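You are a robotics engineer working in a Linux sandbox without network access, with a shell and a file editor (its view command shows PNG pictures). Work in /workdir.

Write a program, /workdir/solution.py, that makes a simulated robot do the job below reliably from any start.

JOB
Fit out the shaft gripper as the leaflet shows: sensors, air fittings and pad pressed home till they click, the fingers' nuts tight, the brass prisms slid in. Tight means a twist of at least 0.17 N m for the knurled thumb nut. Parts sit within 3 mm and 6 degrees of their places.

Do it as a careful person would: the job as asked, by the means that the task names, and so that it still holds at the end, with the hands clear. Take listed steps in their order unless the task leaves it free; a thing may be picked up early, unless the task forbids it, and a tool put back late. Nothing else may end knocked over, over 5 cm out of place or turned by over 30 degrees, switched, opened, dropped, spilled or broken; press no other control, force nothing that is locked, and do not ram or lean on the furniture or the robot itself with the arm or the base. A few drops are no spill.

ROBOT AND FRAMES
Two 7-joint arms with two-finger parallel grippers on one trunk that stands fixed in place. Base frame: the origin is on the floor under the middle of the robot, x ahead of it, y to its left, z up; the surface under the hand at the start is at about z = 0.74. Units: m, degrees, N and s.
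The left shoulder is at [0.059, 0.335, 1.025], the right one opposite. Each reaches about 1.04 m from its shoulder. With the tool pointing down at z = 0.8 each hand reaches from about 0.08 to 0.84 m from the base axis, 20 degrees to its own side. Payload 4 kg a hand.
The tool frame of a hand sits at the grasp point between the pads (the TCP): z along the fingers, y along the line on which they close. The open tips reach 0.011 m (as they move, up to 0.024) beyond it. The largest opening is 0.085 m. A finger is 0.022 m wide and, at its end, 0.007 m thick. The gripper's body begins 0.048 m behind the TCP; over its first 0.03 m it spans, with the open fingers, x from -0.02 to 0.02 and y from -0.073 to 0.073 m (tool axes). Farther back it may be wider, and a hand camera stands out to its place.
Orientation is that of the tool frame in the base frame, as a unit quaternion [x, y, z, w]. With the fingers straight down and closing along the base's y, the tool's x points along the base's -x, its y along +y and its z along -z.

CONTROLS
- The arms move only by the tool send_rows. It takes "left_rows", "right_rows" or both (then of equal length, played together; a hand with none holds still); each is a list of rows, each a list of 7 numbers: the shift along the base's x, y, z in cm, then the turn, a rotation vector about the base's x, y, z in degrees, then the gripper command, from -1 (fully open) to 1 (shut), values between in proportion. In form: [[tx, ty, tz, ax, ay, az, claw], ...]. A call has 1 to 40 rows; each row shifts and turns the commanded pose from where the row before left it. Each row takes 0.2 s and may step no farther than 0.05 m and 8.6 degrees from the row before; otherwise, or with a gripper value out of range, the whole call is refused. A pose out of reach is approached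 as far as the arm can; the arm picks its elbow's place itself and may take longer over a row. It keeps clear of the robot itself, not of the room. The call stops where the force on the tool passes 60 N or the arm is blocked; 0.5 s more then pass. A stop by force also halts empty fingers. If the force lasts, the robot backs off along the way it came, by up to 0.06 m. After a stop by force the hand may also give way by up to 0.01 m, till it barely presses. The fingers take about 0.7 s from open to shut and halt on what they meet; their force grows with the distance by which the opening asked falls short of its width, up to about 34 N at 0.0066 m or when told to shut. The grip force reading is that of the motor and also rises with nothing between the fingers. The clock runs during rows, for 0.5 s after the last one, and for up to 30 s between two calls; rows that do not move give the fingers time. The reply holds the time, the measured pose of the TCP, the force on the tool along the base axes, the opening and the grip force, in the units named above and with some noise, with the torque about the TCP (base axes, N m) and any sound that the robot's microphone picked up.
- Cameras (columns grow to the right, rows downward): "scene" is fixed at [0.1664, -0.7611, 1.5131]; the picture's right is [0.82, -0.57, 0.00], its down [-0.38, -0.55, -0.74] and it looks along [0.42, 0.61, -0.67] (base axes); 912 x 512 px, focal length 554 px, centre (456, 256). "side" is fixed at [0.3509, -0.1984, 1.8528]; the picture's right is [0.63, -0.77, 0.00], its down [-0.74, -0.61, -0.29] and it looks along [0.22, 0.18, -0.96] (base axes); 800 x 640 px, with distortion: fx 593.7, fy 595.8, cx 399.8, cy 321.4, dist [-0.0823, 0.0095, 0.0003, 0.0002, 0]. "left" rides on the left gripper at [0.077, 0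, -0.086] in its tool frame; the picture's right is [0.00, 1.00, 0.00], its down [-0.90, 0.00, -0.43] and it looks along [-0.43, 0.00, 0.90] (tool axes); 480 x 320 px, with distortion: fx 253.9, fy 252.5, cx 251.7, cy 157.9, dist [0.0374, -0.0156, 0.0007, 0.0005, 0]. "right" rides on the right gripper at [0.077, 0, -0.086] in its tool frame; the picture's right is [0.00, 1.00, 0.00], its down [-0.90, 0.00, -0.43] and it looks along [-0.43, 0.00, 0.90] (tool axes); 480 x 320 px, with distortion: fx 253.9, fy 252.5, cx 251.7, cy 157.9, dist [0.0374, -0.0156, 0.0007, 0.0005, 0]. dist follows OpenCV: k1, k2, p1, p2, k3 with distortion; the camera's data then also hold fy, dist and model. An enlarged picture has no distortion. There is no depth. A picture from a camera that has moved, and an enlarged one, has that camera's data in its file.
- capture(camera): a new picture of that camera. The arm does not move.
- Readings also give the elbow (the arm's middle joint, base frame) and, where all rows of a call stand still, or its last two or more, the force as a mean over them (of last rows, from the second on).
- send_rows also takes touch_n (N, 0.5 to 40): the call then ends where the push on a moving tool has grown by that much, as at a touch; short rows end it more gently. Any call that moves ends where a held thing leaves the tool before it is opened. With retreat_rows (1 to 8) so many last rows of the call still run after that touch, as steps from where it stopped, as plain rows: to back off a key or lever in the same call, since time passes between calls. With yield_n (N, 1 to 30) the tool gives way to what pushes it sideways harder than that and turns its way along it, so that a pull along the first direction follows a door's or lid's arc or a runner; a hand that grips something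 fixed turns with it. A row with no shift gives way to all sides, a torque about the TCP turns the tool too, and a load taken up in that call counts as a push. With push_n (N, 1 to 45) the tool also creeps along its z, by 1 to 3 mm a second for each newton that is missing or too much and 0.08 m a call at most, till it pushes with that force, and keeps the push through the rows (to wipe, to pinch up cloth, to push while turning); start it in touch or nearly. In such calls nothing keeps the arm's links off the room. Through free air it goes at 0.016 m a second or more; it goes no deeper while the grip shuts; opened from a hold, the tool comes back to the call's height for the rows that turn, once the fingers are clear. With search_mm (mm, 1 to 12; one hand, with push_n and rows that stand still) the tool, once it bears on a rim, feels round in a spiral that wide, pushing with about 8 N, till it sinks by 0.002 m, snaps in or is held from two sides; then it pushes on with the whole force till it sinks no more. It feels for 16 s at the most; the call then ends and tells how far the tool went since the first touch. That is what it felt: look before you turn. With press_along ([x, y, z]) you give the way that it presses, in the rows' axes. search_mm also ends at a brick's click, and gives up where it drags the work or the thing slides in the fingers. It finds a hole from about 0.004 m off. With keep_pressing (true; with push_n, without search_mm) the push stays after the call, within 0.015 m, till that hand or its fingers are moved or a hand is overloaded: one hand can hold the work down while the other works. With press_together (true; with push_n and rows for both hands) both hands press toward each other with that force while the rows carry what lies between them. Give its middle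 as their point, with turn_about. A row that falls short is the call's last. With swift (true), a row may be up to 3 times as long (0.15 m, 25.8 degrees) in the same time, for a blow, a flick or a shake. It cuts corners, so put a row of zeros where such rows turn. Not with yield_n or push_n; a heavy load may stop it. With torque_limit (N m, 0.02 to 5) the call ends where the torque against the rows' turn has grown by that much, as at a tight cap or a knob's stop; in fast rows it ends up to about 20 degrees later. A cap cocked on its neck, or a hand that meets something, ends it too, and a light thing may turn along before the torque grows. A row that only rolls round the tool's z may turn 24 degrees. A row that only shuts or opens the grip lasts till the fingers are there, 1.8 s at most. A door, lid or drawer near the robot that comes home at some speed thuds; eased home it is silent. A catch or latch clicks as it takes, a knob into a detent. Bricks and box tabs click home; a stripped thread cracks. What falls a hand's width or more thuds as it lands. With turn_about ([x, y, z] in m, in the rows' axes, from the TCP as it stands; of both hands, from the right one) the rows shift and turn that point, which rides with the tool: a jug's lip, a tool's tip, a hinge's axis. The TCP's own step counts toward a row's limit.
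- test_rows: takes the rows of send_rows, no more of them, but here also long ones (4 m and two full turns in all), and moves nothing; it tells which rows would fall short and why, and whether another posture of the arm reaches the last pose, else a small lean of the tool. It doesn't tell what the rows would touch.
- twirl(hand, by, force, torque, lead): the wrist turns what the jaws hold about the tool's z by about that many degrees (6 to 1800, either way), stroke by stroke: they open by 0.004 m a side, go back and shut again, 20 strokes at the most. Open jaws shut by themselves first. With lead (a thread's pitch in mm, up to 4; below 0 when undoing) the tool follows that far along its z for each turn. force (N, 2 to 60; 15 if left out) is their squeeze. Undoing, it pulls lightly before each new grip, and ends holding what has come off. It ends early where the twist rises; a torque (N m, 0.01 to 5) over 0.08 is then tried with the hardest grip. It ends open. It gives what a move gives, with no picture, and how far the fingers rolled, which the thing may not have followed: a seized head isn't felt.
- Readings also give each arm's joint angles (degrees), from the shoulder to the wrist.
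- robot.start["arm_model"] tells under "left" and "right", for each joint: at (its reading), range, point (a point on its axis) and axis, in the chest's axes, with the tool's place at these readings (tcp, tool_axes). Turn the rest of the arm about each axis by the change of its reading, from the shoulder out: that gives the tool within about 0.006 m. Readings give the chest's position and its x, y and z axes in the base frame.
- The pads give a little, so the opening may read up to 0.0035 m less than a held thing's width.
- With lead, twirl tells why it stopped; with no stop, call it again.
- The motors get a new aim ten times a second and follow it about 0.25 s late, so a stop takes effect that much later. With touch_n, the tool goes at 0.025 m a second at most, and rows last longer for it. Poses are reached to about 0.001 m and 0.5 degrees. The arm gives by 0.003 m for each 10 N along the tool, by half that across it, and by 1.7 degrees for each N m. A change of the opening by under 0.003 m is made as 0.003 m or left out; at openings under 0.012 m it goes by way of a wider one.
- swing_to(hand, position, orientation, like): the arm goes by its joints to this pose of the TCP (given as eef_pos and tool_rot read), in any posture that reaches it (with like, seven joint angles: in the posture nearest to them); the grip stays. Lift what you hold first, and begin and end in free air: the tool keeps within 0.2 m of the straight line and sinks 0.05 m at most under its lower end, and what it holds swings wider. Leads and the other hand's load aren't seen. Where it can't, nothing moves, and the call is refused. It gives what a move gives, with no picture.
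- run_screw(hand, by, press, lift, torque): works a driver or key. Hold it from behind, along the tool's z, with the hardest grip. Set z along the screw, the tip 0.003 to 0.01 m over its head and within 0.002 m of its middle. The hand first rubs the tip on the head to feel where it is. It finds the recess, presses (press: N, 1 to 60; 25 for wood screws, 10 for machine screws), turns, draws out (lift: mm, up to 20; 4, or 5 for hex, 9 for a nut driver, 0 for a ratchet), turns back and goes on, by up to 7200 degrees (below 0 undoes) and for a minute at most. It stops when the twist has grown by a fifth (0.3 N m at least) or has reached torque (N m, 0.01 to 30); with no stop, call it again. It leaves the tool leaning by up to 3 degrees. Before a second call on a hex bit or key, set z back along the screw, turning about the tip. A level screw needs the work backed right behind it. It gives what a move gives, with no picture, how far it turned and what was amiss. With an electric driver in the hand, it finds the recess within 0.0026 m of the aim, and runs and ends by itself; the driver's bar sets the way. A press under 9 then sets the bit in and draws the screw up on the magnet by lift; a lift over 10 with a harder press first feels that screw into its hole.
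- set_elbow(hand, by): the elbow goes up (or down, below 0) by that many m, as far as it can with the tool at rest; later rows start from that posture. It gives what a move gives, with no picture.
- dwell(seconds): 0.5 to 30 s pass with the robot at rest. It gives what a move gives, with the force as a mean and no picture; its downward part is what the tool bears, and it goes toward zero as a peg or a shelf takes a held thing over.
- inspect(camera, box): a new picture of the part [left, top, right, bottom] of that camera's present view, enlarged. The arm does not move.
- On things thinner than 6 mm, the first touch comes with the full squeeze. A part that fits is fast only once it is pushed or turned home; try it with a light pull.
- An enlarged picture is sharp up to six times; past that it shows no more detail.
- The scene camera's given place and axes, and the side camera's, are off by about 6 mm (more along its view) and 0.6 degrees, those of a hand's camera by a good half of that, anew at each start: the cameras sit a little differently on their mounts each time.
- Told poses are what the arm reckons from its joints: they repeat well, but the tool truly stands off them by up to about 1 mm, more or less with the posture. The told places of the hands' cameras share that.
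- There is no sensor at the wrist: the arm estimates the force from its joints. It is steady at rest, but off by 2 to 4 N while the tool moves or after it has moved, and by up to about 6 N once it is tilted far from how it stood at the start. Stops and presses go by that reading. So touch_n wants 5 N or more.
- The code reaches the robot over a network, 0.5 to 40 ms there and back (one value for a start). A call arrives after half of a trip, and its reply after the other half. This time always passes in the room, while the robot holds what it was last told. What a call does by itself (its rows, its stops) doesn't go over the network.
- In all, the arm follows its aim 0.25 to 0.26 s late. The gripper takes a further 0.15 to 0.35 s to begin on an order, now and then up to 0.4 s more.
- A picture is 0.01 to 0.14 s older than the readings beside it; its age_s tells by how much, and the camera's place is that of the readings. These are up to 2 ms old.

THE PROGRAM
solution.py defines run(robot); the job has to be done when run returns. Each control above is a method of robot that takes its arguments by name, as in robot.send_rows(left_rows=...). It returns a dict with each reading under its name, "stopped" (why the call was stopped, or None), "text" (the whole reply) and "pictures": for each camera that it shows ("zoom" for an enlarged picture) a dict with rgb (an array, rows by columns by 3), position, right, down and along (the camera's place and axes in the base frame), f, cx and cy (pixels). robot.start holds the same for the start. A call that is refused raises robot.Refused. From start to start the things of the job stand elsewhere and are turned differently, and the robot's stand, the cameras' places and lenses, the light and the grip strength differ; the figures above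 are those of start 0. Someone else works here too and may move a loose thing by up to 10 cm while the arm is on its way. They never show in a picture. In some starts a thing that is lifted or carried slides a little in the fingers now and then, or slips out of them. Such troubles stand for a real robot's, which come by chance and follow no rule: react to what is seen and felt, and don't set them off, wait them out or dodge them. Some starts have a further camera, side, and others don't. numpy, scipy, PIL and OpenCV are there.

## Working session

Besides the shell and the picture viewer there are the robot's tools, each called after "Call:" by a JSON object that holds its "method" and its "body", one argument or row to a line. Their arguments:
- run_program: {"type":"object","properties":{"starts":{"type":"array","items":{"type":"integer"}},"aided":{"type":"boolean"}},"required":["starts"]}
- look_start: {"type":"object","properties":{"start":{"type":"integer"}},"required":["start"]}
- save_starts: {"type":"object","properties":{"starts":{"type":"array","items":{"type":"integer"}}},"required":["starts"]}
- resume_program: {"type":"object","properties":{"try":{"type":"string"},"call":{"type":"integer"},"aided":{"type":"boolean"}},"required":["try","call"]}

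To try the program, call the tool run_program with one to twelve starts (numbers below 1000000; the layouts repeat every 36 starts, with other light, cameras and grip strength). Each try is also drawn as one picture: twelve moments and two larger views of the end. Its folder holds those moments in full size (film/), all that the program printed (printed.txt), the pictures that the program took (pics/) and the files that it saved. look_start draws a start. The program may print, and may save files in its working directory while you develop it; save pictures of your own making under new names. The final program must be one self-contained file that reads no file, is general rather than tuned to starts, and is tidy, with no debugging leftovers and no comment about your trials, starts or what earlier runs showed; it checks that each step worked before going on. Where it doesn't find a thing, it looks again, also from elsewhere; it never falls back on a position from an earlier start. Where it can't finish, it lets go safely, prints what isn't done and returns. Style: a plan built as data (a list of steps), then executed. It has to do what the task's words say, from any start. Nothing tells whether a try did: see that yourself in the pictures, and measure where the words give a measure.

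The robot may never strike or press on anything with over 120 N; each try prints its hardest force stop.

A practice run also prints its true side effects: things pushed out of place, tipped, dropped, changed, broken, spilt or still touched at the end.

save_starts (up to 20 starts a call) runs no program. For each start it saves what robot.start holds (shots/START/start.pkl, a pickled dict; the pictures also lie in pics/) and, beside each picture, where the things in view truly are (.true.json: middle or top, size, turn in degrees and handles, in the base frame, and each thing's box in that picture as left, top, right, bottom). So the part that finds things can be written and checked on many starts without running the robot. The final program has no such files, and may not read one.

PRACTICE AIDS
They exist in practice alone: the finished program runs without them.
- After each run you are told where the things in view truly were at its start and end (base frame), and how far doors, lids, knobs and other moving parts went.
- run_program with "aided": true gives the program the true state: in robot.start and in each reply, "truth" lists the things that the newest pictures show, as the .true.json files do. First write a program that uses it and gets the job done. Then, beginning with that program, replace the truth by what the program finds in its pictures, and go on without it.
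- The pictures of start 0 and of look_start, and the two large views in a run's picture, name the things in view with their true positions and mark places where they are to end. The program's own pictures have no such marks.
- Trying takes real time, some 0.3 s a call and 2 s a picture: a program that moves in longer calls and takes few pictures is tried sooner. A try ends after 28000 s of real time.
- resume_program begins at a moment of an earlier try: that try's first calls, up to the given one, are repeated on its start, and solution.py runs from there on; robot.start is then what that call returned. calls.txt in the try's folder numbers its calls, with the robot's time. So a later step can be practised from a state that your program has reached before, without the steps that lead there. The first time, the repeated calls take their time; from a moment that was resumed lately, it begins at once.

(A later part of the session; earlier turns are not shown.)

```bash
cd /workdir; cat src/h_bench.py src/i_look.py
```

```text
# ---------------------------------------------------------------- what stands on the bench, and the room round it

@dataclass(eq=False)
class Thing:
    kind: Kind
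    pose: np.ndarray
    score: float = 1.0
    seen_from: float = 0.0      # the camera's distance when the pose was measured

    @property
    def middle(self):
        return apply(self.pose, self.kind.shape.middle)

    @property
    def upright(self):
        return any(tilt_of(self.pose @ turn) < 1 for turn in self.kind.alike)

    @property
    def fallen(self):
        return not self.upright or self.middle[2] > TABLE_Z + self.kind.shape.middle[2] + 0.01


@cache
def rests_of(kind):
    """The poses in which a part rests on the bench with its middle over the origin: upright, then fallen."""
    rests = []
    for down in (-UP, *kind.falls):
        T = pose(rotvec=least_turn(np.array(down), -UP))
        lowest = apply(T, kind.shape.corners)[:, 2].min()
        rests.append(shifted(T, (*-apply(T, kind.shape.middle)[:2], TABLE_Z - lowest)))
    return rests


MAP_FROM, MAP_SIZE, COARSE = np.array([0.1, -0.8]), (1100, 1600), 4
MARGINS = (1, 3, 6, 12)
CRAMPED = (25.0, 8.0, 2.0, 0.0)


@cache
def coarse_grid():
    cells = np.stack(np.meshgrid(*[np.arange(COARSE / 2, n, COARSE) for n in MAP_SIZE], indexing="ij"), axis=-1)
    return np.dstack([MAP_FROM + cells * MM, np.full(cells.shape[:2], TABLE_Z)])


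def bare_and_foreign(overviews, known):
    """Which cells of the bench were seen bare, and how high whatever else stands there is taken to be.

    overviews lists pictures with their maps of green.
    """
    grid = coarse_grid()
    bare, other = np.zeros((2, *grid.shape[:2]), bool)
    for view, green_map in overviews:
        pixels = view.project(grid)
        seen = view.inside(pixels) & (lookup(np.float32(view.covered(known)), pixels) < 0.01)
        green = lookup(green_map, pixels) > 0.4
        bare |= seen & green
        other |= seen & ~green
    foreign = cv2.morphologyEx(np.uint8(other & ~bare), cv2.MORPH_OPEN, np.ones((3, 3)))
    return bare, np.minimum(0.033 + 1.8 * depth_inside(foreign) * COARSE * MM, 0.28) * foreign


class Room:
    """The heights of things over the bench, cell by cell of 1 mm, also widened by each of the MARGINS."""

    def __init__(self, foreign, things):
        self.heights = grown = cv2.resize(np.float32(foreign), None, fx=COARSE, fy=COARSE, interpolation=cv2.INTER_NEAREST)
        for shape, T in things:
            for solid in shape.solids:
                self._add(solid, T)
        self.widened = []
        for margin in range(1, MARGINS[-1] + 1):
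            grown = cv2.dilate(grown, cv2.getStructuringElement(cv2.MORPH_CROSS if margin % 2 else cv2.MORPH_RECT, (3, 3)))
            if margin in MARGINS:
                self.widened.append(grown)

    def _add(self, solid, T):
        cells = self._cells(apply(T, solid.corners))
        (i0, j0), (i1, j1) = cells.min(0), cells.max(0) + 1
        floor = np.dstack([MAP_FROM + np.mgrid[i0:i1, j0:j1].transpose(1, 2, 0) * MM, np.full((i1 - i0, j1 - j0), TABLE_Z)])
        slope = solid.planes[:, :3] @ T[2, :3]
        slope[np.abs(slope) < 1e-6] = 1e-6
        rise = (0.3 * MM - apply(inverse(T), floor) @ solid.planes[:, :3].T - solid.planes[:, 3]) / slope
        top, bottom = rise[..., slope > 0].min(-1), rise[..., slope < 0].max(-1)
        self.heights[i0:i1, j0:j1] = np.maximum(self.heights[i0:i1, j0:j1], np.where(top > bottom, top, 0))

    @staticmethod
    def _cells(points):
        return np.clip(np.round((points[:, :2] - MAP_FROM) / MM).astype(int), 0, np.array(MAP_SIZE) - 1)

    def _depth(self, heights, points, margin):
        below = heights[tuple(self._cells(points).T)]
        return float((TABLE_Z + below + np.where(below > 0, min(margin, 3), 1) * MM - points[:, 2]).max())

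    def blocks(self, points):
        return self._depth(self.heights, points, 0) > 0

    def lift_needed(self, points):
        return self._depth(self.widened[-1], points, MARGINS[-1])

    def cost(self, points):
        """Nothing where the points are well clear, more the tighter it is, infinite where they would touch."""
        cost = np.inf
        for heights, margin, cramped in zip(self.widened, MARGINS, CRAMPED):
            if self._depth(heights, points, margin) > 0:
                break
            cost = cramped
        return cost


# ---------------------------------------------------------------- choosing a hand and a grasp

PICK_GAP, RELEASE_GAP = 0.010, 0.006
LOOK_HEIGHT = 0.05


@dataclass(eq=False)
class Grasp:
    tool: np.ndarray    # in the part's frame
    grip: Grip
    gap: float          # how much wider than the part the jaws are as they come

    @property
    def width(self):
        return self.grip.width * MM

    @cached_property
    def let_go(self):
        """How far above its seat the part is when the jaws have to open."""
        if not self.grip.stays_above:
            return 0.0
        return (self.grip.stays_above + 3.5) * MM - apply(self.tool, jaws_outline(self.width))[:, 2].min()

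    def cramping(self, room, tool, gap):
        """How tight it is at a tool pose for the hand, which opens by a gap there."""
        if room.blocks(apply(tool, jaws_outline(self.width))):
            return np.inf
        return room.cost(apply(tool, hand_outline(self.width + gap)))


@cache
def grasps_of(kind, for_seating):
    """Each grip of a kind, with the hand pitched to any angle about the line on which the jaws close."""
    grasps = []
    for grip in kind.grips if for_seating else kind.grips + kind.pinches:
        near = hand_outline((grip.width + 3) * MM)
        near = near[near[:, 2] > -0.07]
        step, gap = (5, PICK_GAP) if grip in kind.grips else (10, RELEASE_GAP)
        for flip, pitch in itertools.product((0, 180), range(0, 360, step)):
            tool = (pose(np.array(grip.at) * MM, ACROSS[grip.across]) @ flat(0, 0, 0, flip) @ pose(rotvec=(0, pitch, 0))
                    @ pose((grip.aside * MM, 0, grip.beyond * MM - tip_depth(grip.width * MM))))
            if kind.shape.distance(apply(tool, near)).min() > 0:
                grasps.append(Grasp(tool, grip, gap))
    return grasps


@dataclass
class Transfer:
    cost: float
    hand: Hand = None
    thing: Thing = None
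    grasp: Grasp = None
    start: np.ndarray = None
    goal: np.ndarray = None
    to_seat: bool = False


def cheapest(costs, extra, limit):
    """The index with the least costs[i] + extra(i) under a limit, and that sum; extra is asked as seldom as can be."""
    best = None
    for i in np.argsort(costs):
        if costs[i] >= limit:
            break
        cost = costs[i] + extra(i)
        if cost < limit:
            best, limit = i, cost
    return best, np.inf if best is None else limit


def plan_transfer(hands, thing, goals, room, onward=None, best=Transfer(np.inf)):
    """The easiest way to take a thing and put it at one of the goals, or the best so far if none is easier.

    The goals are seats, unless onward tells for each what it would cost to go on from there.
    """
    to_seat = onward is None
    grasps = grasps_of(thing.kind, to_seat)
    tools = np.array([g.tool for g in grasps])[:, None]
    starts, goals = thing.pose @ np.array(thing.kind.alike), np.array(goals)
    for hand in hands:
        pick_effort = hand.effort(starts @ tools, 0.02)
        put_effort = np.full((len(grasps), len(goals)), np.inf)
        able = np.isfinite(pick_effort).any(1)
        put_effort[able] = (1.5 * hand.effort(goals @ tools[able], (thing.kind.lead_in + 6) * MM) if to_seat
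                            else 0.5 * hand.effort(goals @ tools[able], 0.02) + onward)
        least = pick_effort.min(1) + put_effort.min(1) + [g.grip.cost for g in grasps]
        for g in np.argsort(least):
            if least[g] >= best.cost:
                break
            grasp, limit = grasps[g], best.cost - grasps[g].grip.cost

            def at_pick(i):
                tool = starts[i] @ grasp.tool
                sight = np.linspace(thing.middle, (raised(tool, LOOK_HEIGHT) @ CAMERA_MOUNT)[:3, 3], 40)[3:]
                return grasp.cramping(room, tool, grasp.gap) + 12 * room.blocks(sight)

            def at_put(j):
                return grasp.cramping(room, raised(goals[j] @ grasp.tool, to_seat * grasp.let_go), RELEASE_GAP)

            i, pick = cheapest(pick_effort[g], at_pick, limit - put_effort[g].min())
            j, put = cheapest(put_effort[g], at_put, limit - pick if i is not None else -1)
            if j is not None:
                best = Transfer(grasp.grip.cost + pick + put, hand, thing, grasp, starts[i], goals[j], to_seat)
    return best


def plan_stroke(hands, seat, room):
    """The hand and its tool poses, in turning order, for a long and easy stroke that runs a nut down."""
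    best = (np.inf, None, None)
    for grasp in (g for g in grasps_of(NUTS, True) if tilt_of(g.tool) > 140):
        tools = seat @ np.array(ROUND[::-1]) @ grasp.tool
        cramping = np.array([grasp.cramping(room, T, RELEASE_GAP) for T in tools])
        for hand in hands:
            costs = 2 * hand.effort(tools, 0.012) + cramping + grasp.grip.cost
            for first, length in itertools.product(range(-len(tools), 0), range(2, 9)):
                stroke = np.arange(first, first + length + 1)
                best = min(best, (costs[stroke].mean() + 60 / length, hand, tools[stroke]), key=lambda b: b[0])
    return best[1:]


# ---------------------------------------------------------------- looking over the bench

PARK = (0.44, 0.52, 1.07, 120)
STATIONS = [(0.37, 0.12, 1.06, 30), (0.67, 0.12, 1.02, 35), (0.67, 0.42, 1.02, 55), (0.42, 0.45, 1.06, 60)]
OTHER_STATIONS = [(0.5, 0.5, 1.04, 230), (0.7, 0.3, 1.0, 250), (0.62, 0.0, 1.02, 170), (0.42, 0.2, 1.02, 280)]


class Workplace:
    """The two hands and what they have seen: the body, the loose parts and all that is in the way."""

    def __init__(self, robot):
        self.hands = [Hand(robot, name) for name in SIDES]
        self.mishaps = (Trouble, robot.Refused)
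        self.hand = None        # the one at work
        self.body = self.holder = None
        self.body_for = {}      # the body's pose as each arm reckons it
        self.loose = []
        self.fitted = {}        # for each step, its part's pose in the body's frame
        self.overviews = []     # whole pictures, each with its map of green
        self.first_looks = {}   # for each hand and station, its picture before anything was moved
        self.explained = []     # all that was ever found in the overviews, as (shape, pose)
        self.bare, self.foreign = bare_and_foreign([], [])

    def standing(self, but=None):
        """All known things, as (shape, pose); but leaves out a loose thing, a step's part or a shape."""
        things = [(BODY, self.body), (HOLDER, self.holder)]
        things += [(step.kind.shape, self.body @ T) for step, T in self.fitted.items() if step is not but]
        things += [(thing.kind.shape, thing.pose) for thing in self.loose if thing is not but]
        return [(shape, T) for shape, T in things if T is not None and shape is not but]

    def room(self, but=None):
        return Room(self.foreign, self.standing(but))

    # -- getting about

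    @staticmethod
    def station(hand, place):
        x, y, z, yaw = place
        return pointing_down(x, y * hand.side, z, yaw * hand.side)

    def park(self, hand):
        goal = self.station(hand, PARK)
        if norm((goal - hand.pose)[:3, 3]) > 0.09:
            self.travel(hand, goal)
        if abs(hand.joints[2]) > 45 or hand.joints[1] < 5:
            hand.swing(goal)

    def use(self, hand):
        """Gets the other hand out of this one's way."""
        if hand is not self.hand:
            self.park(self.hands[hand is self.hands[0]])
            self.hand, self.body = hand, self.body_for.get(hand, self.body)

    def travel(self, hand, goal, load=(), descend=True):
        """Goes up, across and down to a goal, with the hand and the points of its load above all that is known."""
        points = np.vstack([hand_outline(hand.opening), np.reshape(load, (-1, 3))])
        room, start = self.room(), hand.pose
        level = max(max(T[2, 3], TABLE_Z + 0.095 - (points @ T[2, :3]).min()) for T in (start, goal))
        for _ in range(4):
            ends = [hand.eased(raised(T, level - T[2, 3])) for T in (start, goal)]
            lift = 0.012 + max(room.lift_needed(apply(T, points)) for T in hand.path(ends, 0.015)[1])
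            if lift < 0.002:
                break
            level += lift
        up, down = ([hand.eased(raised(T, height)) for height in (0.02, 0.05) if T[2, 3] + height < level - 0.01]
                    for T in (start, goal))
        hand.move(*up, *ends, *(down[::-1] + [goal] if descend else []))

    def nearest_hand(self, point):
        return min(self.hands, key=lambda hand: norm(point - hand.shoulder) - 0.06 * (hand is self.hand))

    def face(self, point, distance, roll):
        """Brings a camera to bear on a point; tells whose it is."""
        hand = self.nearest_hand(point)
        self.use(hand)
        self.travel(hand, hand.viewpoint(point, distance, roll), descend=False)
        hand.set_opening(WIDEST)
        return hand

    # -- the body and the cameras

    @staticmethod
    def body_in_view(view):
        T = spot_body(view)
        turns = [T @ flat(0, 0, 0, half + yaw) for half in (0, 180) for yaw in range(-6, 7, 3)]
        found = recognise(view, BODY, turns, apply(T, BODY.middle), 0.09, sigma=(0.01, 0.01, 0.004, 0.3, 0.3, 4), pixel=2 * MM)
        note("spot", view.n, round(found.score, 2), round(found.in_sight, 2))
        if found.score > SURE and found.in_sight > 0.6:
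            return flat(*found.pose[:2, 3], TABLE_Z, yaw_of(found.pose))
        return None

    def find_body(self):
        for place, hand in itertools.product([None] + STATIONS + OTHER_STATIONS, self.hands):
            if place:
                self.use(hand)
                self.travel(hand, self.station(hand, place))
            self.body = self.body_in_view(hand.look())
            if self.body is not None:
                return
        raise DeadEnd("the gripper's body was not found")

    def calibrate(self, hand):
        """Finds how a camera sits on its hand, and where the body is for that hand, from the jaws and the body."""
        of_body, of_jaws = [], []
        for roll, opening in ((120, 0.06), (30, 0.025)):
            self.travel(hand, hand.viewpoint(apply(self.body, (0, 0, DECK_TOP * MM)), 0.17, roll))
            hand.set_opening(opening)
            of_body.append(hand.look(apply(self.body, BODY.corners), 0.01))
            of_jaws.append(hand.look(np.vstack([apply(hand.pose @ T, JAW.corners) for T in jaw_poses(opening)]), 0.01))
            of_jaws[-1].covers = []
        jaws = [(view, T) for view in of_jaws for T in jaw_poses(view.opening)]

        def error(x):
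            return pose(x[:3], x[3:6])

        def body(x):
            return self.body @ pose(x[6:9], x[9:12])

        def jaws_in_camera(x):
            return [inverse(CAMERA_MOUNT @ error(x)) @ T for _, T in jaws]

        def all_in_camera(x):
            return jaws_in_camera(x) + [inverse(v.tool @ CAMERA_MOUNT @ error(x)) @ body(x) for v in of_body]

        sigma = [0.004] * 3 + [0.4] * 3 + [0.01, 0.01, 0.001, 0.05, 0.05, 1.0]
        sightings = [(view, JAW, ()) for view, _ in jaws]
        guesses = itertools.product((-6, -3, 0, 3, 6), (-4, 0, 4), (-6, 0, 6))
        x, _ = max((fit_edges(sightings, jaws_in_camera, sigma, (5, 3, 2, 1), np.pad(guess, (0, 9)) * MM) for guess in guesses),
                   key=lambda fit: support_of(fit[1]))
        sightings += [(view, BODY, ()) for view in of_body]
        x, matches = fit_edges(sightings, all_in_camera, sigma, (8, 5, 3, 2, 1, 0.6, 0.5), x)
        note("CAL", hand.name, np.round(x * np.tile([1000] * 3 + [1] * 3, 2), 2), [round(m.support(), 2) for m in matches])
        if support_of(matches) < LIKELY:
            raise Trouble(f"the {hand.name} camera could not be set against the jaws and the body")
        hand.mount_error = error(x)
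        self.body = self.body_for[hand] = flat(*body(x)[:3, 3], yaw_of(body(x)))

    def follow_body(self, views, reach, covers=()):
        """Brings the body's pose up to date, if it shows within reach (mm) of where it was."""
        sigma = (0.6 * reach * MM, 0.6 * reach * MM, 1e-5, 1e-3, 1e-3, (reach / 5) ** 2)
        reaches = [r for r in (12, 8, 5, 3, 2, 1.5, 1, 0.6, 0.4) if r <= reach]
        found = refine(views, BODY, self.body, sigma, reaches, self.standing(but=BODY) + list(covers))
        note("body", views[0].n, round(found.score, 2), delta(self.body, found.pose)[[0, 1, 5]])
        if found.score > PASSABLE:
            self.body_for = {hand: found.pose @ inverse(self.body) @ T for hand, T in self.body_for.items()}
            self.body = found.pose
        return found.score > PASSABLE

    def refind_body(self):
        """Looks for the body round where it was, in case it has been pushed."""
        for roll in (60, -60, 120):
            middle = apply(self.body, BODY.middle)
            hand = self.face(middle, 0.2, roll)
            turns = [self.body @ flat(0, 0, 0, yaw) for yaw in range(-30, 31, 3)]
            found = recognise(hand.look(), BODY, turns, middle, 0.11, pixel=2 * MM)
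            note("refind", round(found.score, 2), delta(self.body, found.pose))
            if found.score > LIKELY:
                moved = flat(*found.pose[:2, 3], self.body[2, 3], yaw_of(found.pose)) @ inverse(self.body)
                self.body, self.body_for = moved @ self.body, {h: moved @ T for h, T in self.body_for.items()}
                return
        raise Trouble("the gripper's body is no longer to be seen")

    # -- the loose parts

    def enter(self, thing):
        self.loose = [other for other in self.loose if norm(thing.middle - other.middle) > 0.012] + [thing]
        self.explained.append((thing.kind.shape, thing.pose))

    def overview(self, hand):
        """A whole picture, from which the places of things that were seen from farther off are bettered."""
        view = hand.look()
        self.overviews.append((view, np.float32(colour_maps(view)["green"])))
        for thing in self.loose:
            distance = norm(thing.middle - view.eye)
            if distance < 0.9 * thing.seen_from:
                found = refine([view], thing.kind.shape, thing.pose, ON_BENCH, (6, 4, 3, 2), self.standing(but=thing))
                if found.score > SURE and found.in_sight > 0.9:
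                    note("   better", thing.kind.name, round(found.score, 2), wdelta(thing.pose, found.pose)[[0, 1, 5]])
                    thing.pose, thing.seen_from = found.pose, distance
        return view

    def sightings(self, view, shape, attitudes, mask, patch):
        """The things of a shape that rest on the bench at the patches of a mask, each from a closer look."""
        for place in blobs(view, mask, np.mean([apply(T, shape.middle)[2] for T in attitudes]), patch, 30 * patch):
            x, y, _ = apply(inverse(self.body), place)
            if abs(x) < 0.45 and abs(y) < 0.65:
                covers = self.standing(but=shape if shape is HOLDER else None)
                closer = self.hand.look(place, 2 * shape.radius)
                found = recognise(closer, shape, attitudes, place, shape.radius, covers)
                note("  ", closer.n, np.round(apply(found.pose, shape.middle), 3), round(tilt_of(found.pose)), round(found.score, 2))
                if found.score > SURE and found.in_sight > 0.6 and (shape is HOLDER or sunk(shape, found.pose, covers) < 0.002):
                    self.explained.append((shape, found.pose))
                    yield found

    def scan(self, view, kind, rests, new=False):
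        """Enters the parts of a kind that rest on the bench in a picture; tells whether there were any."""
        mask = (colour_maps(view)[kind.colour] > 0.5) & (unexplained(view, self.standing(), 56) | new)
        attitudes = [T for rest in rests for T in all_round(rest, 360 if kind.round and abs(rest[2, 2]) > 0.99 else 7.5)]
        known = list(self.loose)
        for found in self.sightings(view, kind.shape, attitudes, mask, kind.patch):
            self.enter(Thing(kind, found.pose, found.score, norm(found.pose[:3, 3] - view.eye)))
        return self.loose != known

    def find_holder(self, view):
        """Enters the wooden holder and the sensors that stand in it."""
        mask = (colour_maps(view)["wood"] > 0.5) & unexplained(view, self.standing(but=HOLDER), 70)
        turns = all_round(flat(0, 0, TABLE_Z), 6)[:30]
        for holder in itertools.islice(self.sightings(view, HOLDER, turns, mask, 1.5e-3), 1):
            self.holder = holder.pose
            for T in (self.holder @ on_body(x, 0, 8) for x in (-28, 28)):
                closer = self.hand.look(apply(T, SENSOR.corners), 0.01)
                found = refine([closer], SENSOR, T, ON_BENCH, (3, 2, 1, 0.6), [(HOLDER, self.holder)])
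                note("HOLE", closer.n, round(found.score, 2), round(found.in_sight, 2), wdelta(T, found.pose)[:3])
                if found.score > LIKELY and found.in_sight > 0.4:
                    self.enter(Thing(SENSORS, found.pose, found.score))

    def map_bench(self):
        self.bare, self.foreign = bare_and_foreign(self.overviews, self.explained + self.standing())
        for view, _ in self.overviews:
            view.lighten()

    def look_from(self, hand, place):
        self.use(hand)
        self.travel(hand, self.station(hand, place))
        hand.set_opening(WIDEST, wait=hand.opening < WIDEST - 0.002)
        return self.overview(hand)

    def survey(self):
        for hand in self.hands:
            hand.swing(self.station(hand, (0.42, 0.22, 1.08, 30)))
        self.find_body()
        for hand in self.hands:
            self.use(hand)
            self.calibrate(hand)
            self.explained.append((BODY, self.body))
            for place in STATIONS:
                view = self.first_looks[hand, place] = self.look_from(hand, place)
                if sum(thing.kind is SENSORS for thing in self.loose) < 2:
                    self.find_holder(view)
                for kind in (k for k in KINDS if k is not SENSORS):
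                    self.scan(view, kind, rests_of(kind)[:1])
        self.map_bench()
        return True

    def study(self, view, kind, new):
        """Looks from three sides at what is new in a picture, for a part that lies on or against something."""
        shape, room = kind.shape, self.room()
        coloured = cv2.dilate(np.uint8(new & (colour_maps(view)[kind.colour] > 0.4)), np.ones((7, 7))) > 0
        for spot in blobs(view, new & coloured, TABLE_Z + 0.04, kind.patch, 0.01)[:3]:
            on_ray = np.vstack([view.on_level(view.project(spot), TABLE_Z + z * MM) for z in (100, 70, 40, 15)])
            places = [p for p in on_ray if room.lift_needed(p[None]) > -0.03 and not room.blocks(p[None] + 0.012 * UP)]
            if places:
                views = [self.face(np.mean(places, axis=0), 0.1, roll).look(places, 1.3 * shape.radius + 0.01)
                         for roll in (130, 15, -100)]
                found = locate(views, kind, places, self.standing())
                note("STUDY", views[0].n, len(places), np.round(apply(found.pose, shape.middle), 3), round(tilt_of(found.pose)), round(found.score, 2), round(found.in_sight, 2))
                keep("study", views[0].n, kind.name, places, state(self))
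                if found.score > LIKELY and found.in_sight > 0.4:
                    self.enter(Thing(kind, found.pose, found.score))
                    return True
        return False

    def lookouts(self, kind, near):
        """Whole pictures, those of the place where a part went missing first, each with what is new in it."""
        def round_about(*ways):
            for distance, roll in ways:
                yield self.overview(self.face(np.r_[near[:2], TABLE_Z], distance, roll)), False

        def from_stations(stations, disregarded):
            for hand, place in sorted(itertools.product(self.hands, stations),
                                      key=lambda s: norm((self.station(*s) @ CAMERA_MOUNT)[:2, 3] - near[:2])):
                view, earlier = self.look_from(hand, place), self.first_looks.get((hand, place))
                parts = [(shape, T) for shape, T in self.standing() if any(shape is k.shape for k in disregarded)]
                yield view, earlier is not None and changed(view, earlier, parts)

        return itertools.chain(round_about((0.2, 60)), from_stations(STATIONS, KINDS),
                               round_about((0.24, -60), (0.28, 125), (0.28, 0)), from_stations(STATIONS, [kind]),
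                               from_stations(OTHER_STATIONS, KINDS))

    def search(self, kind, near):
        """Looks for one more part of a kind; tells whether one turned up."""
        for thing in (t for t in self.loose if not t.fallen):
            thing.seen_from = np.inf
        turned_up = False
        for view, new in self.lookouts(kind, near):
            self.find_holder(view)
            turned_up = self.scan(view, kind, rests_of(kind), new) or self.study(view, kind, new)
            if turned_up:
                break
        self.map_bench()
        return turned_up

    def clear_spot(self, thing, room):
        """A place on the bare bench, with much room round it, that both hands reach."""
        grid = coarse_grid()[..., :2]
        bench = cv2.morphologyEx(np.uint8(self.bare), cv2.MORPH_CLOSE, np.ones((25, 25)))
        clearance = depth_inside(bench & (room.heights[2::COARSE, 2::COARSE] == 0)) * COARSE * MM
        nearer, farther = np.sort([np.linalg.norm(grid - hand.shoulder[:2], axis=-1) for hand in self.hands], axis=0)
        merit = (np.minimum(clearance, 0.08) - 0.3 * np.maximum(farther - 0.62, 0) - 0.3 * np.maximum(0.45 - nearer, 0)
                 - 0.01 * np.linalg.norm(grid - thing.middle[:2], axis=-1))
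        return grid[np.unravel_index(merit.argmax(), merit.shape)]
```

```bash
cd /workdir; cat src/a_geom.py src/b_shape.py src/c_kit.py
```

```text
import itertools
from contextlib import suppress
from dataclasses import dataclass
from functools import cache, cached_property

import cv2
import numpy as np
from scipy.spatial import ConvexHull
from scipy.spatial.transform import Rotation

MM = 0.001
TABLE_Z = 0.74
UP = np.array([0.0, 0.0, 1.0])


# ---------------------------------------------------------------- poses (4 x 4 matrices)

def pose(xyz=(0, 0, 0), rotvec=(0, 0, 0)):
    """A pose from a position in m and a rotation vector in degrees."""
    T = np.eye(4)
    T[:3, :3] = cv2.Rodrigues(np.radians(np.asarray(rotvec, float)))[0]
    T[:3, 3] = xyz
    return T


def flat(x, y, z, yaw=0.0):
    return pose((x, y, z), (0, 0, yaw))


def inverse(T):
    out = np.eye(4)
    out[:3, :3] = T[:3, :3].T
    out[:3, 3] = -T[:3, :3].T @ T[:3, 3]
    return out


def apply(T, points):
    return np.asarray(points, float) @ T[:3, :3].T + T[:3, 3]


def shifted(T, by):
    out = T.copy()
    out[:3, 3] += by
    return out


def raised(T, dz):
    return shifted(T, (0, 0, dz))


def turned(T, rotvec, about=None):
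    """T turned about axes of the base frame that run through a point (its own origin by default)."""
    about = T[:3, 3] if about is None else np.asarray(about)
    return pose(about, rotvec) @ shifted(T, -about)


def turn_between(A, B):
    """The rotation vector, in degrees about the base axes, that takes A to B."""
    return Rotation.from_matrix(B[:3, :3] @ A[:3, :3].T).as_rotvec(degrees=True)


def yaw_of(T):
    return np.degrees(np.arctan2(T[1, 0], T[0, 0]))


def tilt_of(T):
    return angle_between(UP, T[:3, 2])


def wrap(angle):
    return (angle + 180.0) % 360.0 - 180.0


def norm(v):
    return float(np.linalg.norm(v))


def unit(v):
    v = np.asarray(v, float)
    return v / np.maximum(np.linalg.norm(v, axis=-1, keepdims=True), 1e-12)


def dot(a, b):
    return (a * b).sum(-1)


def angle_between(a, b):
    return np.degrees(np.arctan2(np.linalg.norm(np.cross(a, b), axis=-1), dot(a, b)))


def least_turn(a, b):
    """The rotation vector, in degrees, that takes one direction to another."""
    return unit(np.cross(a, b) + (0, 1e-9, 0)) * angle_between(a, b)


def ramp(value, zero, one):
    return np.clip((value - zero) / (one - zero), 0, 1)


# ---------------------------------------------------------------- shapes made of convex solids

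class Solid:
    """A convex solid: its corners, its face planes and its sharp edges."""

    def __init__(self, corners_mm, colour, edges=True):
        self.corners = np.asarray(corners_mm, float) * MM
        self.colour = colour
        hull = ConvexHull(self.corners)
        self.planes = np.unique(np.round(hull.equations, 7), axis=0)
        self.triangles, self.facing = self.corners[hull.simplices], hull.equations[:, :3]
        self.edges = []
        if edges:
            on = np.abs(self.corners @ self.planes[:, :3].T + self.planes[:, 3]) < 1e-6
            for i, j in itertools.combinations(hull.vertices, 2):
                normals = self.planes[on[i] & on[j], :3]
                if len(normals) > 1 and (normals @ normals.T).min() < 0.97:
                    self.edges.append((self.corners[i], self.corners[j]))

    def skin(self, spacing):
        """Points spread over the surface with their normals, as rows of six numbers."""
        a, b, c = self.triangles.transpose(1, 0, 2)
        area = np.cumsum(np.linalg.norm(np.cross(b - a, c - a), axis=1)) / 2
        which = np.searchsorted(area, np.arange(spacing ** 2 / 2, area[-1], spacing ** 2))
        uv = np.outer(np.arange(1, len(which) + 1), (0.7549, 0.5698)) % 1
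        uv = np.where(uv.sum(1, keepdims=True) > 1, 1 - uv, uv)
        return np.c_[a[which] + uv[:, :1] * (b - a)[which] + uv[:, 1:] * (c - a)[which], self.facing[which]]

    def distance(self, points):
        """Below 0 inside; outside, a lower bound of the distance."""
        return (points @ self.planes[:, :3].T + self.planes[:, 3]).max(-1)

    def hides(self, eye, points, grow):
        """Which of the points lie behind the solid, seen from the eye."""
        at_eye = self.planes[:, :3] @ eye + self.planes[:, 3] - grow
        rate = (points - eye) @ self.planes[:, :3].T
        rate[np.abs(rate) < 1e-12] = 1e-12
        cross = -at_eye / rate
        return np.where(rate < 0, cross, 0).max(1) < np.where(rate > 0, cross, 1).min(1)


def box(x0, x1, y0, y1, z0, z1, colour, edges=True):
    return Solid(list(itertools.product((x0, x1), (y0, y1), (z0, z1))), colour, edges)


def extrusion(profile_xz, y0, y1, colour):
    return Solid([(x, y, z) for x, z in profile_xz for y in (y0, y1)], colour)


def bevelled_post(x, y, half_x, half_y, bevel, z0, z1, colour):
    outline = [(sx * a, sy * b) for sx in (-1, 1) for sy in (-1, 1)
               for a, b in ((half_x, half_y - bevel), (half_x - bevel, half_y))]
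    return Solid([(x + a, y + b, z) for a, b in outline for z in (z0, z1)], colour)


class Lathe(Solid):
    """A convex turned solid about a vertical axis, from its (radius, height) profile."""

    def __init__(self, profile_mm, colour, x=0.0, y=0.0, sides=20):
        angles = np.arange(sides) * 2 * np.pi / sides
        super().__init__([(x + r * np.cos(a), y + r * np.sin(a), z) for r, z in profile_mm for a in angles],
                         colour, edges=False)
        self.axis = np.array([x, y]) * MM
        self.profile = np.asarray(profile_mm, float) * MM

    def outline(self, eye):
        """The straight parts of the silhouette, as pairs of end points."""
        to_eye = eye[:2] - self.axis
        for (r0, z0), (r1, z1) in zip(self.profile, self.profile[1:]):
            cosine = (r0 + (r1 - r0) * (eye[2] - z0) / (z1 - z0)) / max(norm(to_eye), 1e-9)
            if abs(cosine) < 0.98:
                for side in (-1, 1):
                    a = np.arctan2(to_eye[1], to_eye[0]) + side * np.arccos(cosine)
                    way = np.array([np.cos(a), np.sin(a)])
                    yield np.r_[self.axis + r0 * way, z0], np.r_[self.axis + r1 * way, z1]


def along_lines(lines, spacing):
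    """Points on straight lines with their directions, as rows of six numbers."""
    rows = [np.zeros((0, 6))]
    for a, b in lines:
        n = max(1, int(round(norm(b - a) / spacing)))
        rows.append(np.c_[a + np.outer((np.arange(n) + 0.5) / n, b - a), np.tile(unit(b - a), (n, 1))])
    return np.vstack(rows)


def along_ring(x, y, z, radius, spacing):
    n = max(8, int(2 * np.pi * radius / spacing))
    a = (np.arange(n) + 0.5) * 2 * np.pi / n
    return np.c_[x + radius * np.cos(a), y + radius * np.sin(a), np.full(n, z), -np.sin(a), np.cos(a), np.zeros(n)]


class Shape:
    """A rigid thing: convex solids, and holes' rims as (x, y, z, radius) in mm."""

    def __init__(self, solids, rims=(), spacing=0.8):
        self.solids, self.rims = solids, np.reshape(rims, (-1, 4)) * MM
        self.spacing = spacing * MM
        self.corners = np.vstack([s.corners for s in solids])
        self.corners = self.corners[ConvexHull(self.corners).vertices]
        self.middle = (self.corners.min(0) + self.corners.max(0)) / 2
        self.radius = np.linalg.norm(self.corners - self.middle, axis=1).max()
        rings = [(*s.axis, z, r) for s in solids if isinstance(s, Lathe) for r, z in s.profile]
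        samples = np.vstack([along_lines([e for s in solids for e in s.edges], self.spacing)]
                            + [along_ring(*ring, self.spacing) for ring in rings])
        self.samples = np.vstack([samples[self._sharp(samples)]]
                                 + [along_ring(*rim, self.spacing) for rim in self.rims])

    @cached_property
    def skin(self):
        """Points on the outer surface with their normals, and the colour at each."""
        patches = [s.skin(3 * self.spacing) for s in self.solids]
        rows = np.vstack(patches)
        colours = np.repeat([s.colour for s in self.solids], [len(p) for p in patches])
        outer = self.distance(rows[:, :3] + 0.2 * MM * rows[:, 3:]) > 0
        return rows[outer], colours[outer]

    def skin_seen_from(self, eye):
        rows, colours = self.skin
        seen = (unit(eye - rows[:, :3]) * rows[:, 3:]).sum(1) > 0.2
        seen[seen] = ~self.hides(eye, rows[seen, :3], -0.06 * MM)
        return rows[seen], colours[seen]

    def _sharp(self, samples):
        """Drops the seams at which two solids join flush."""
        u = unit(np.cross(samples[:, 3:], (0.31, 0.57, 0.76)))
        v = np.cross(samples[:, 3:], u)
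        a = np.arange(24) * np.pi / 12
        around = samples[:, None, :3] + 0.15 * MM * (u[:, None] * np.cos(a)[:, None] + v[:, None] * np.sin(a)[:, None])
        share = (self.distance(around) < 1e-7).mean(1)
        return (np.abs(share - 0.5) > 0.02) & (share < 0.95)

    def distance(self, points):
        return np.min([s.distance(points) for s in self.solids], axis=0)

    def depth_of(self, points):
        """How deep the deepest of some points is inside, leaving out those in a hole."""
        for x, y, _, radius in self.rims:
            points = points[(np.hypot(points[:, 0] - x, points[:, 1] - y) > radius + MM) | (self.distance(points) > 0)]
        return -self.distance(points).min(initial=1.0)

    def hides(self, eye, points, grow):
        hidden = np.zeros(len(points), bool)
        rays = unit(points - eye)
        near = np.linalg.norm(np.cross(rays, self.middle - eye), axis=1) < self.radius + max(grow, 0) + MM
        for s in self.solids if near.any() else ():
            test = np.flatnonzero(near & ~hidden)
            hidden[test] = s.hides(eye, points[test], grow)
        return hidden

    def edges_seen_from(self, eye, thin=1):
        lines = [line for s in self.solids if isinstance(s, Lathe) for line in s.outline(eye)]
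        samples = np.vstack([self.samples, along_lines(lines, self.spacing)])[::thin]
        return samples[~self.hides(eye, samples[:, :3], -0.06 * MM)]


# ---------------------------------------------------------------- the kit and the robot's jaws (mm)

# The body's frame: origin on the bench under the middle pin, x away from the air nipples, y along the slides.
ROW, STUD, DOWEL, SOCKET, NIPPLE = 36.0, 93.0, 67.0, 62.0, -82.0
DECK_TOP, SLIDE_TOP, MANIFOLD_TOP = 51.0, 60.0, 30.0
CORNERS = [(1, 1), (1, -1), (-1, 1), (-1, -1)]


def make_body():
    solids = [box(-99.2, 61.8, -125.5, 125.5, 0, 11.7, "metal"),
              box(-95.4, -68.6, -99.4, 99.4, 11.7, MANIFOLD_TOP, "metal"),
              box(-57.7, 57.7, -118.5, 118.5, 11.7, DECK_TOP, "black"),
              Lathe([(4.8, DECK_TOP), (4.8, 64.8), (3.8, 65.9)], "metal", sides=12)]
    for side in (-1, 1):
        solids.append(bevelled_post(0, side * SOCKET, 11.6, 11.6, 1.2, DECK_TOP, 74.5, "black"))
        solids += [Lathe([(3.9, MANIFOLD_TOP), (3.9, 41), (2.8, 42.1)], "brass", NIPPLE, side * y, 12)
                   for y in (25, 75)]
    for sx, sy in CORNERS:
        solids += [box(sx * 20.4, sx * 51.55, sy * 30.35, sy * 111.6, DECK_TOP, SLIDE_TOP, "metal"),
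                   Lathe([(3, SLIDE_TOP), (3, 81), (1.8, 82)], "metal", sx * ROW, sy * STUD, 12),
                   Lathe([(2.95, SLIDE_TOP), (2.95, 68.3), (1.9, 69.4)], "metal", sx * ROW, sy * DOWEL, 12)]
    return Shape(solids, [(0, side * SOCKET, 74.5, 7.05) for side in (-1, 1)], spacing=2.0)


def make_finger():
    solids = [box(-38.75, 38.75, -14.8, 14.8, 0, 12.1, "metal"),
              box(18.8, 38.75, -14.8, 14.8, 12.1, 36.2, "metal"),
              extrusion([(18.8, 36.2), (28.8, 36.2), (28.8, 72), (25.1, 72), (18.8, 62.2)], -14.8, 14.8, "metal")]
    for side in (-1, 1):
        solids += [box(28.8, 38.75, side * 9.4, side * 14.8, 36.2, 72, "metal"),
                   box(35.05, 38.75, side * 4.4, side * 9.4, 36.2, 72, "metal")]
    return Shape(solids, [(-22, 0, 12.1, 3.35), (3.9, 0, 12.1, 3.35)], spacing=1.2)


def make_prism():
    def tapered(xs, half, xs_end):
        return Solid([(x, s * half, z) for x in xs for s in (-1, 1) for z in (2.5, 33.5)]
                     + [(x, s * (half - 1.2), z) for x in xs_end for s in (-1, 1) for z in (0, 36)], "brass")

    return Shape([extrusion([(-2.1, 0), (12.3, 0), (12.3, 4.5), (4.35, 18), (-2.1, 18)], -14.8, 14.8, "brass"),
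                  extrusion([(-2.1, 36), (12.3, 36), (12.3, 31.5), (4.35, 18), (-2.1, 18)], -14.8, 14.8, "brass"),
                  tapered((-12.2, -6.8), 9, (-11, -8)), tapered((-8, -2.1), 4, (-8, -2.1))])


def make_jaw():
    """One pad of the robot's gripper: origin at the tip of its face, y outward."""
    outline = ((11, -37.5), (11, -3.4), (10, -1), (7.6, 0))
    return Shape([Solid([(s * x, y, z) for s in (-1, 1) for y in (0, 6.6) for x, z in outline], "black")], spacing=1.5)


BODY = make_body()
FINGER = make_finger()
PRISM = make_prism()
PAD = Shape([Lathe([(12, 0), (12, 29)], "red"), Lathe([(9, 29), (9, 41), (6, 44)], "red")])
SENSOR = Shape([Lathe([(5.2, 0), (6, 0.8), (6, 44.8)], "steel"), Lathe([(6, 44.8), (6, 53.3), (5.3, 54)], "orange")],
               [(0, 0, 44.8, 6)])
VALVE = Shape([Lathe([(9.5, 0), (9.5, 25)], "blue"), Lathe([(5.7, 25), (5.7, 36)], "steel")])
SILENCER = Shape([Lathe([(9.5, 0), (9.5, 15.1)], "black"), Lathe([(8.5, 15.1), (8.5, 38), (6.5, 41)], "brown")])
NUT = Shape([Lathe([(6.8, 0), (6.8, 13)], "black"), Lathe([(12.3, 13), (12.3, 24)], "black")],
            [(0, 0, z, 4.05) for z in (0, 24)])
HOLDER = Shape([bevelled_post(0, 0, 54, 24, 3.5, 0, 23.5, "wood")], [(s * 28, 0, 23.5, 7.5) for s in (-1, 1)], 1.5)
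JAW = make_jaw()
JAW_WITH_LINKS = Shape(JAW.solids + [
    box(-7.5, 7.5, 6.6, 13.2, -40, -6, "black", False),
    Solid([(s * x, y, z) for s in (-1, 1)
           for x, y, z in ((13.5, 1, -38), (13.5, 14, -37), (13.5, 31, -46), (20, 1, -62), (20, 38, -62),
                           (20, -8, -100), (20, 50, -100))], "black", False)], spacing=5.0)
PALM = Shape([Solid([(a * x, b * y, z) for a, b in CORNERS for x, y, z in ((20, 22, -48), (30, 43, -80), (38, 43, -100))],
                    "black"),
              Lathe([(46, -340), (46, -130), (38, -100)], "black", sides=12),
              box(-56, -34, -18, 18, -121, -85, "black"), box(38, 99, -15, 15, -118, -82, "black"),
              box(38, 78, -46, 46, -170, -130, "black")], spacing=5.0)

CAMERA_MOUNT = pose((0.077, 0, -0.086), (0, -25.5, 0)) @ flat(0, 0, 0, 90)
WIDEST = 0.0853


def tip_depth(opening):
    """How far the jaws' tips reach beyond the TCP."""
    return np.sqrt(0.0575 ** 2 - (opening / 2 - 0.0057) ** 2) - 0.0327


def jaw_poses(opening):
    return [flat(0, 0, 0, yaw) @ pose((0, opening / 2 + 0.1 * MM, tip_depth(opening))) for yaw in (0, 180)]


def outside(shape):
    return np.vstack([shape.corners, shape.samples[:, :3], shape.skin[0][:, :3]])


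@cache
def palm_outline():
    return outside(PALM)


@cache
def jaws_outline(opening):
    jaw = np.vstack([outside(JAW)[::2], outside(JAW_WITH_LINKS)] + [s.skin(0.005)[:, :3] for s in JAW_WITH_LINKS.solids])
    return np.vstack([apply(T, jaw[jaw[:, 2] > -0.08]) for T in jaw_poses(opening)])


def hand_outline(opening):
    """Points on the whole hand, in the tool's frame."""
    return np.vstack([palm_outline(), jaws_outline(round(opening, 3))])
```

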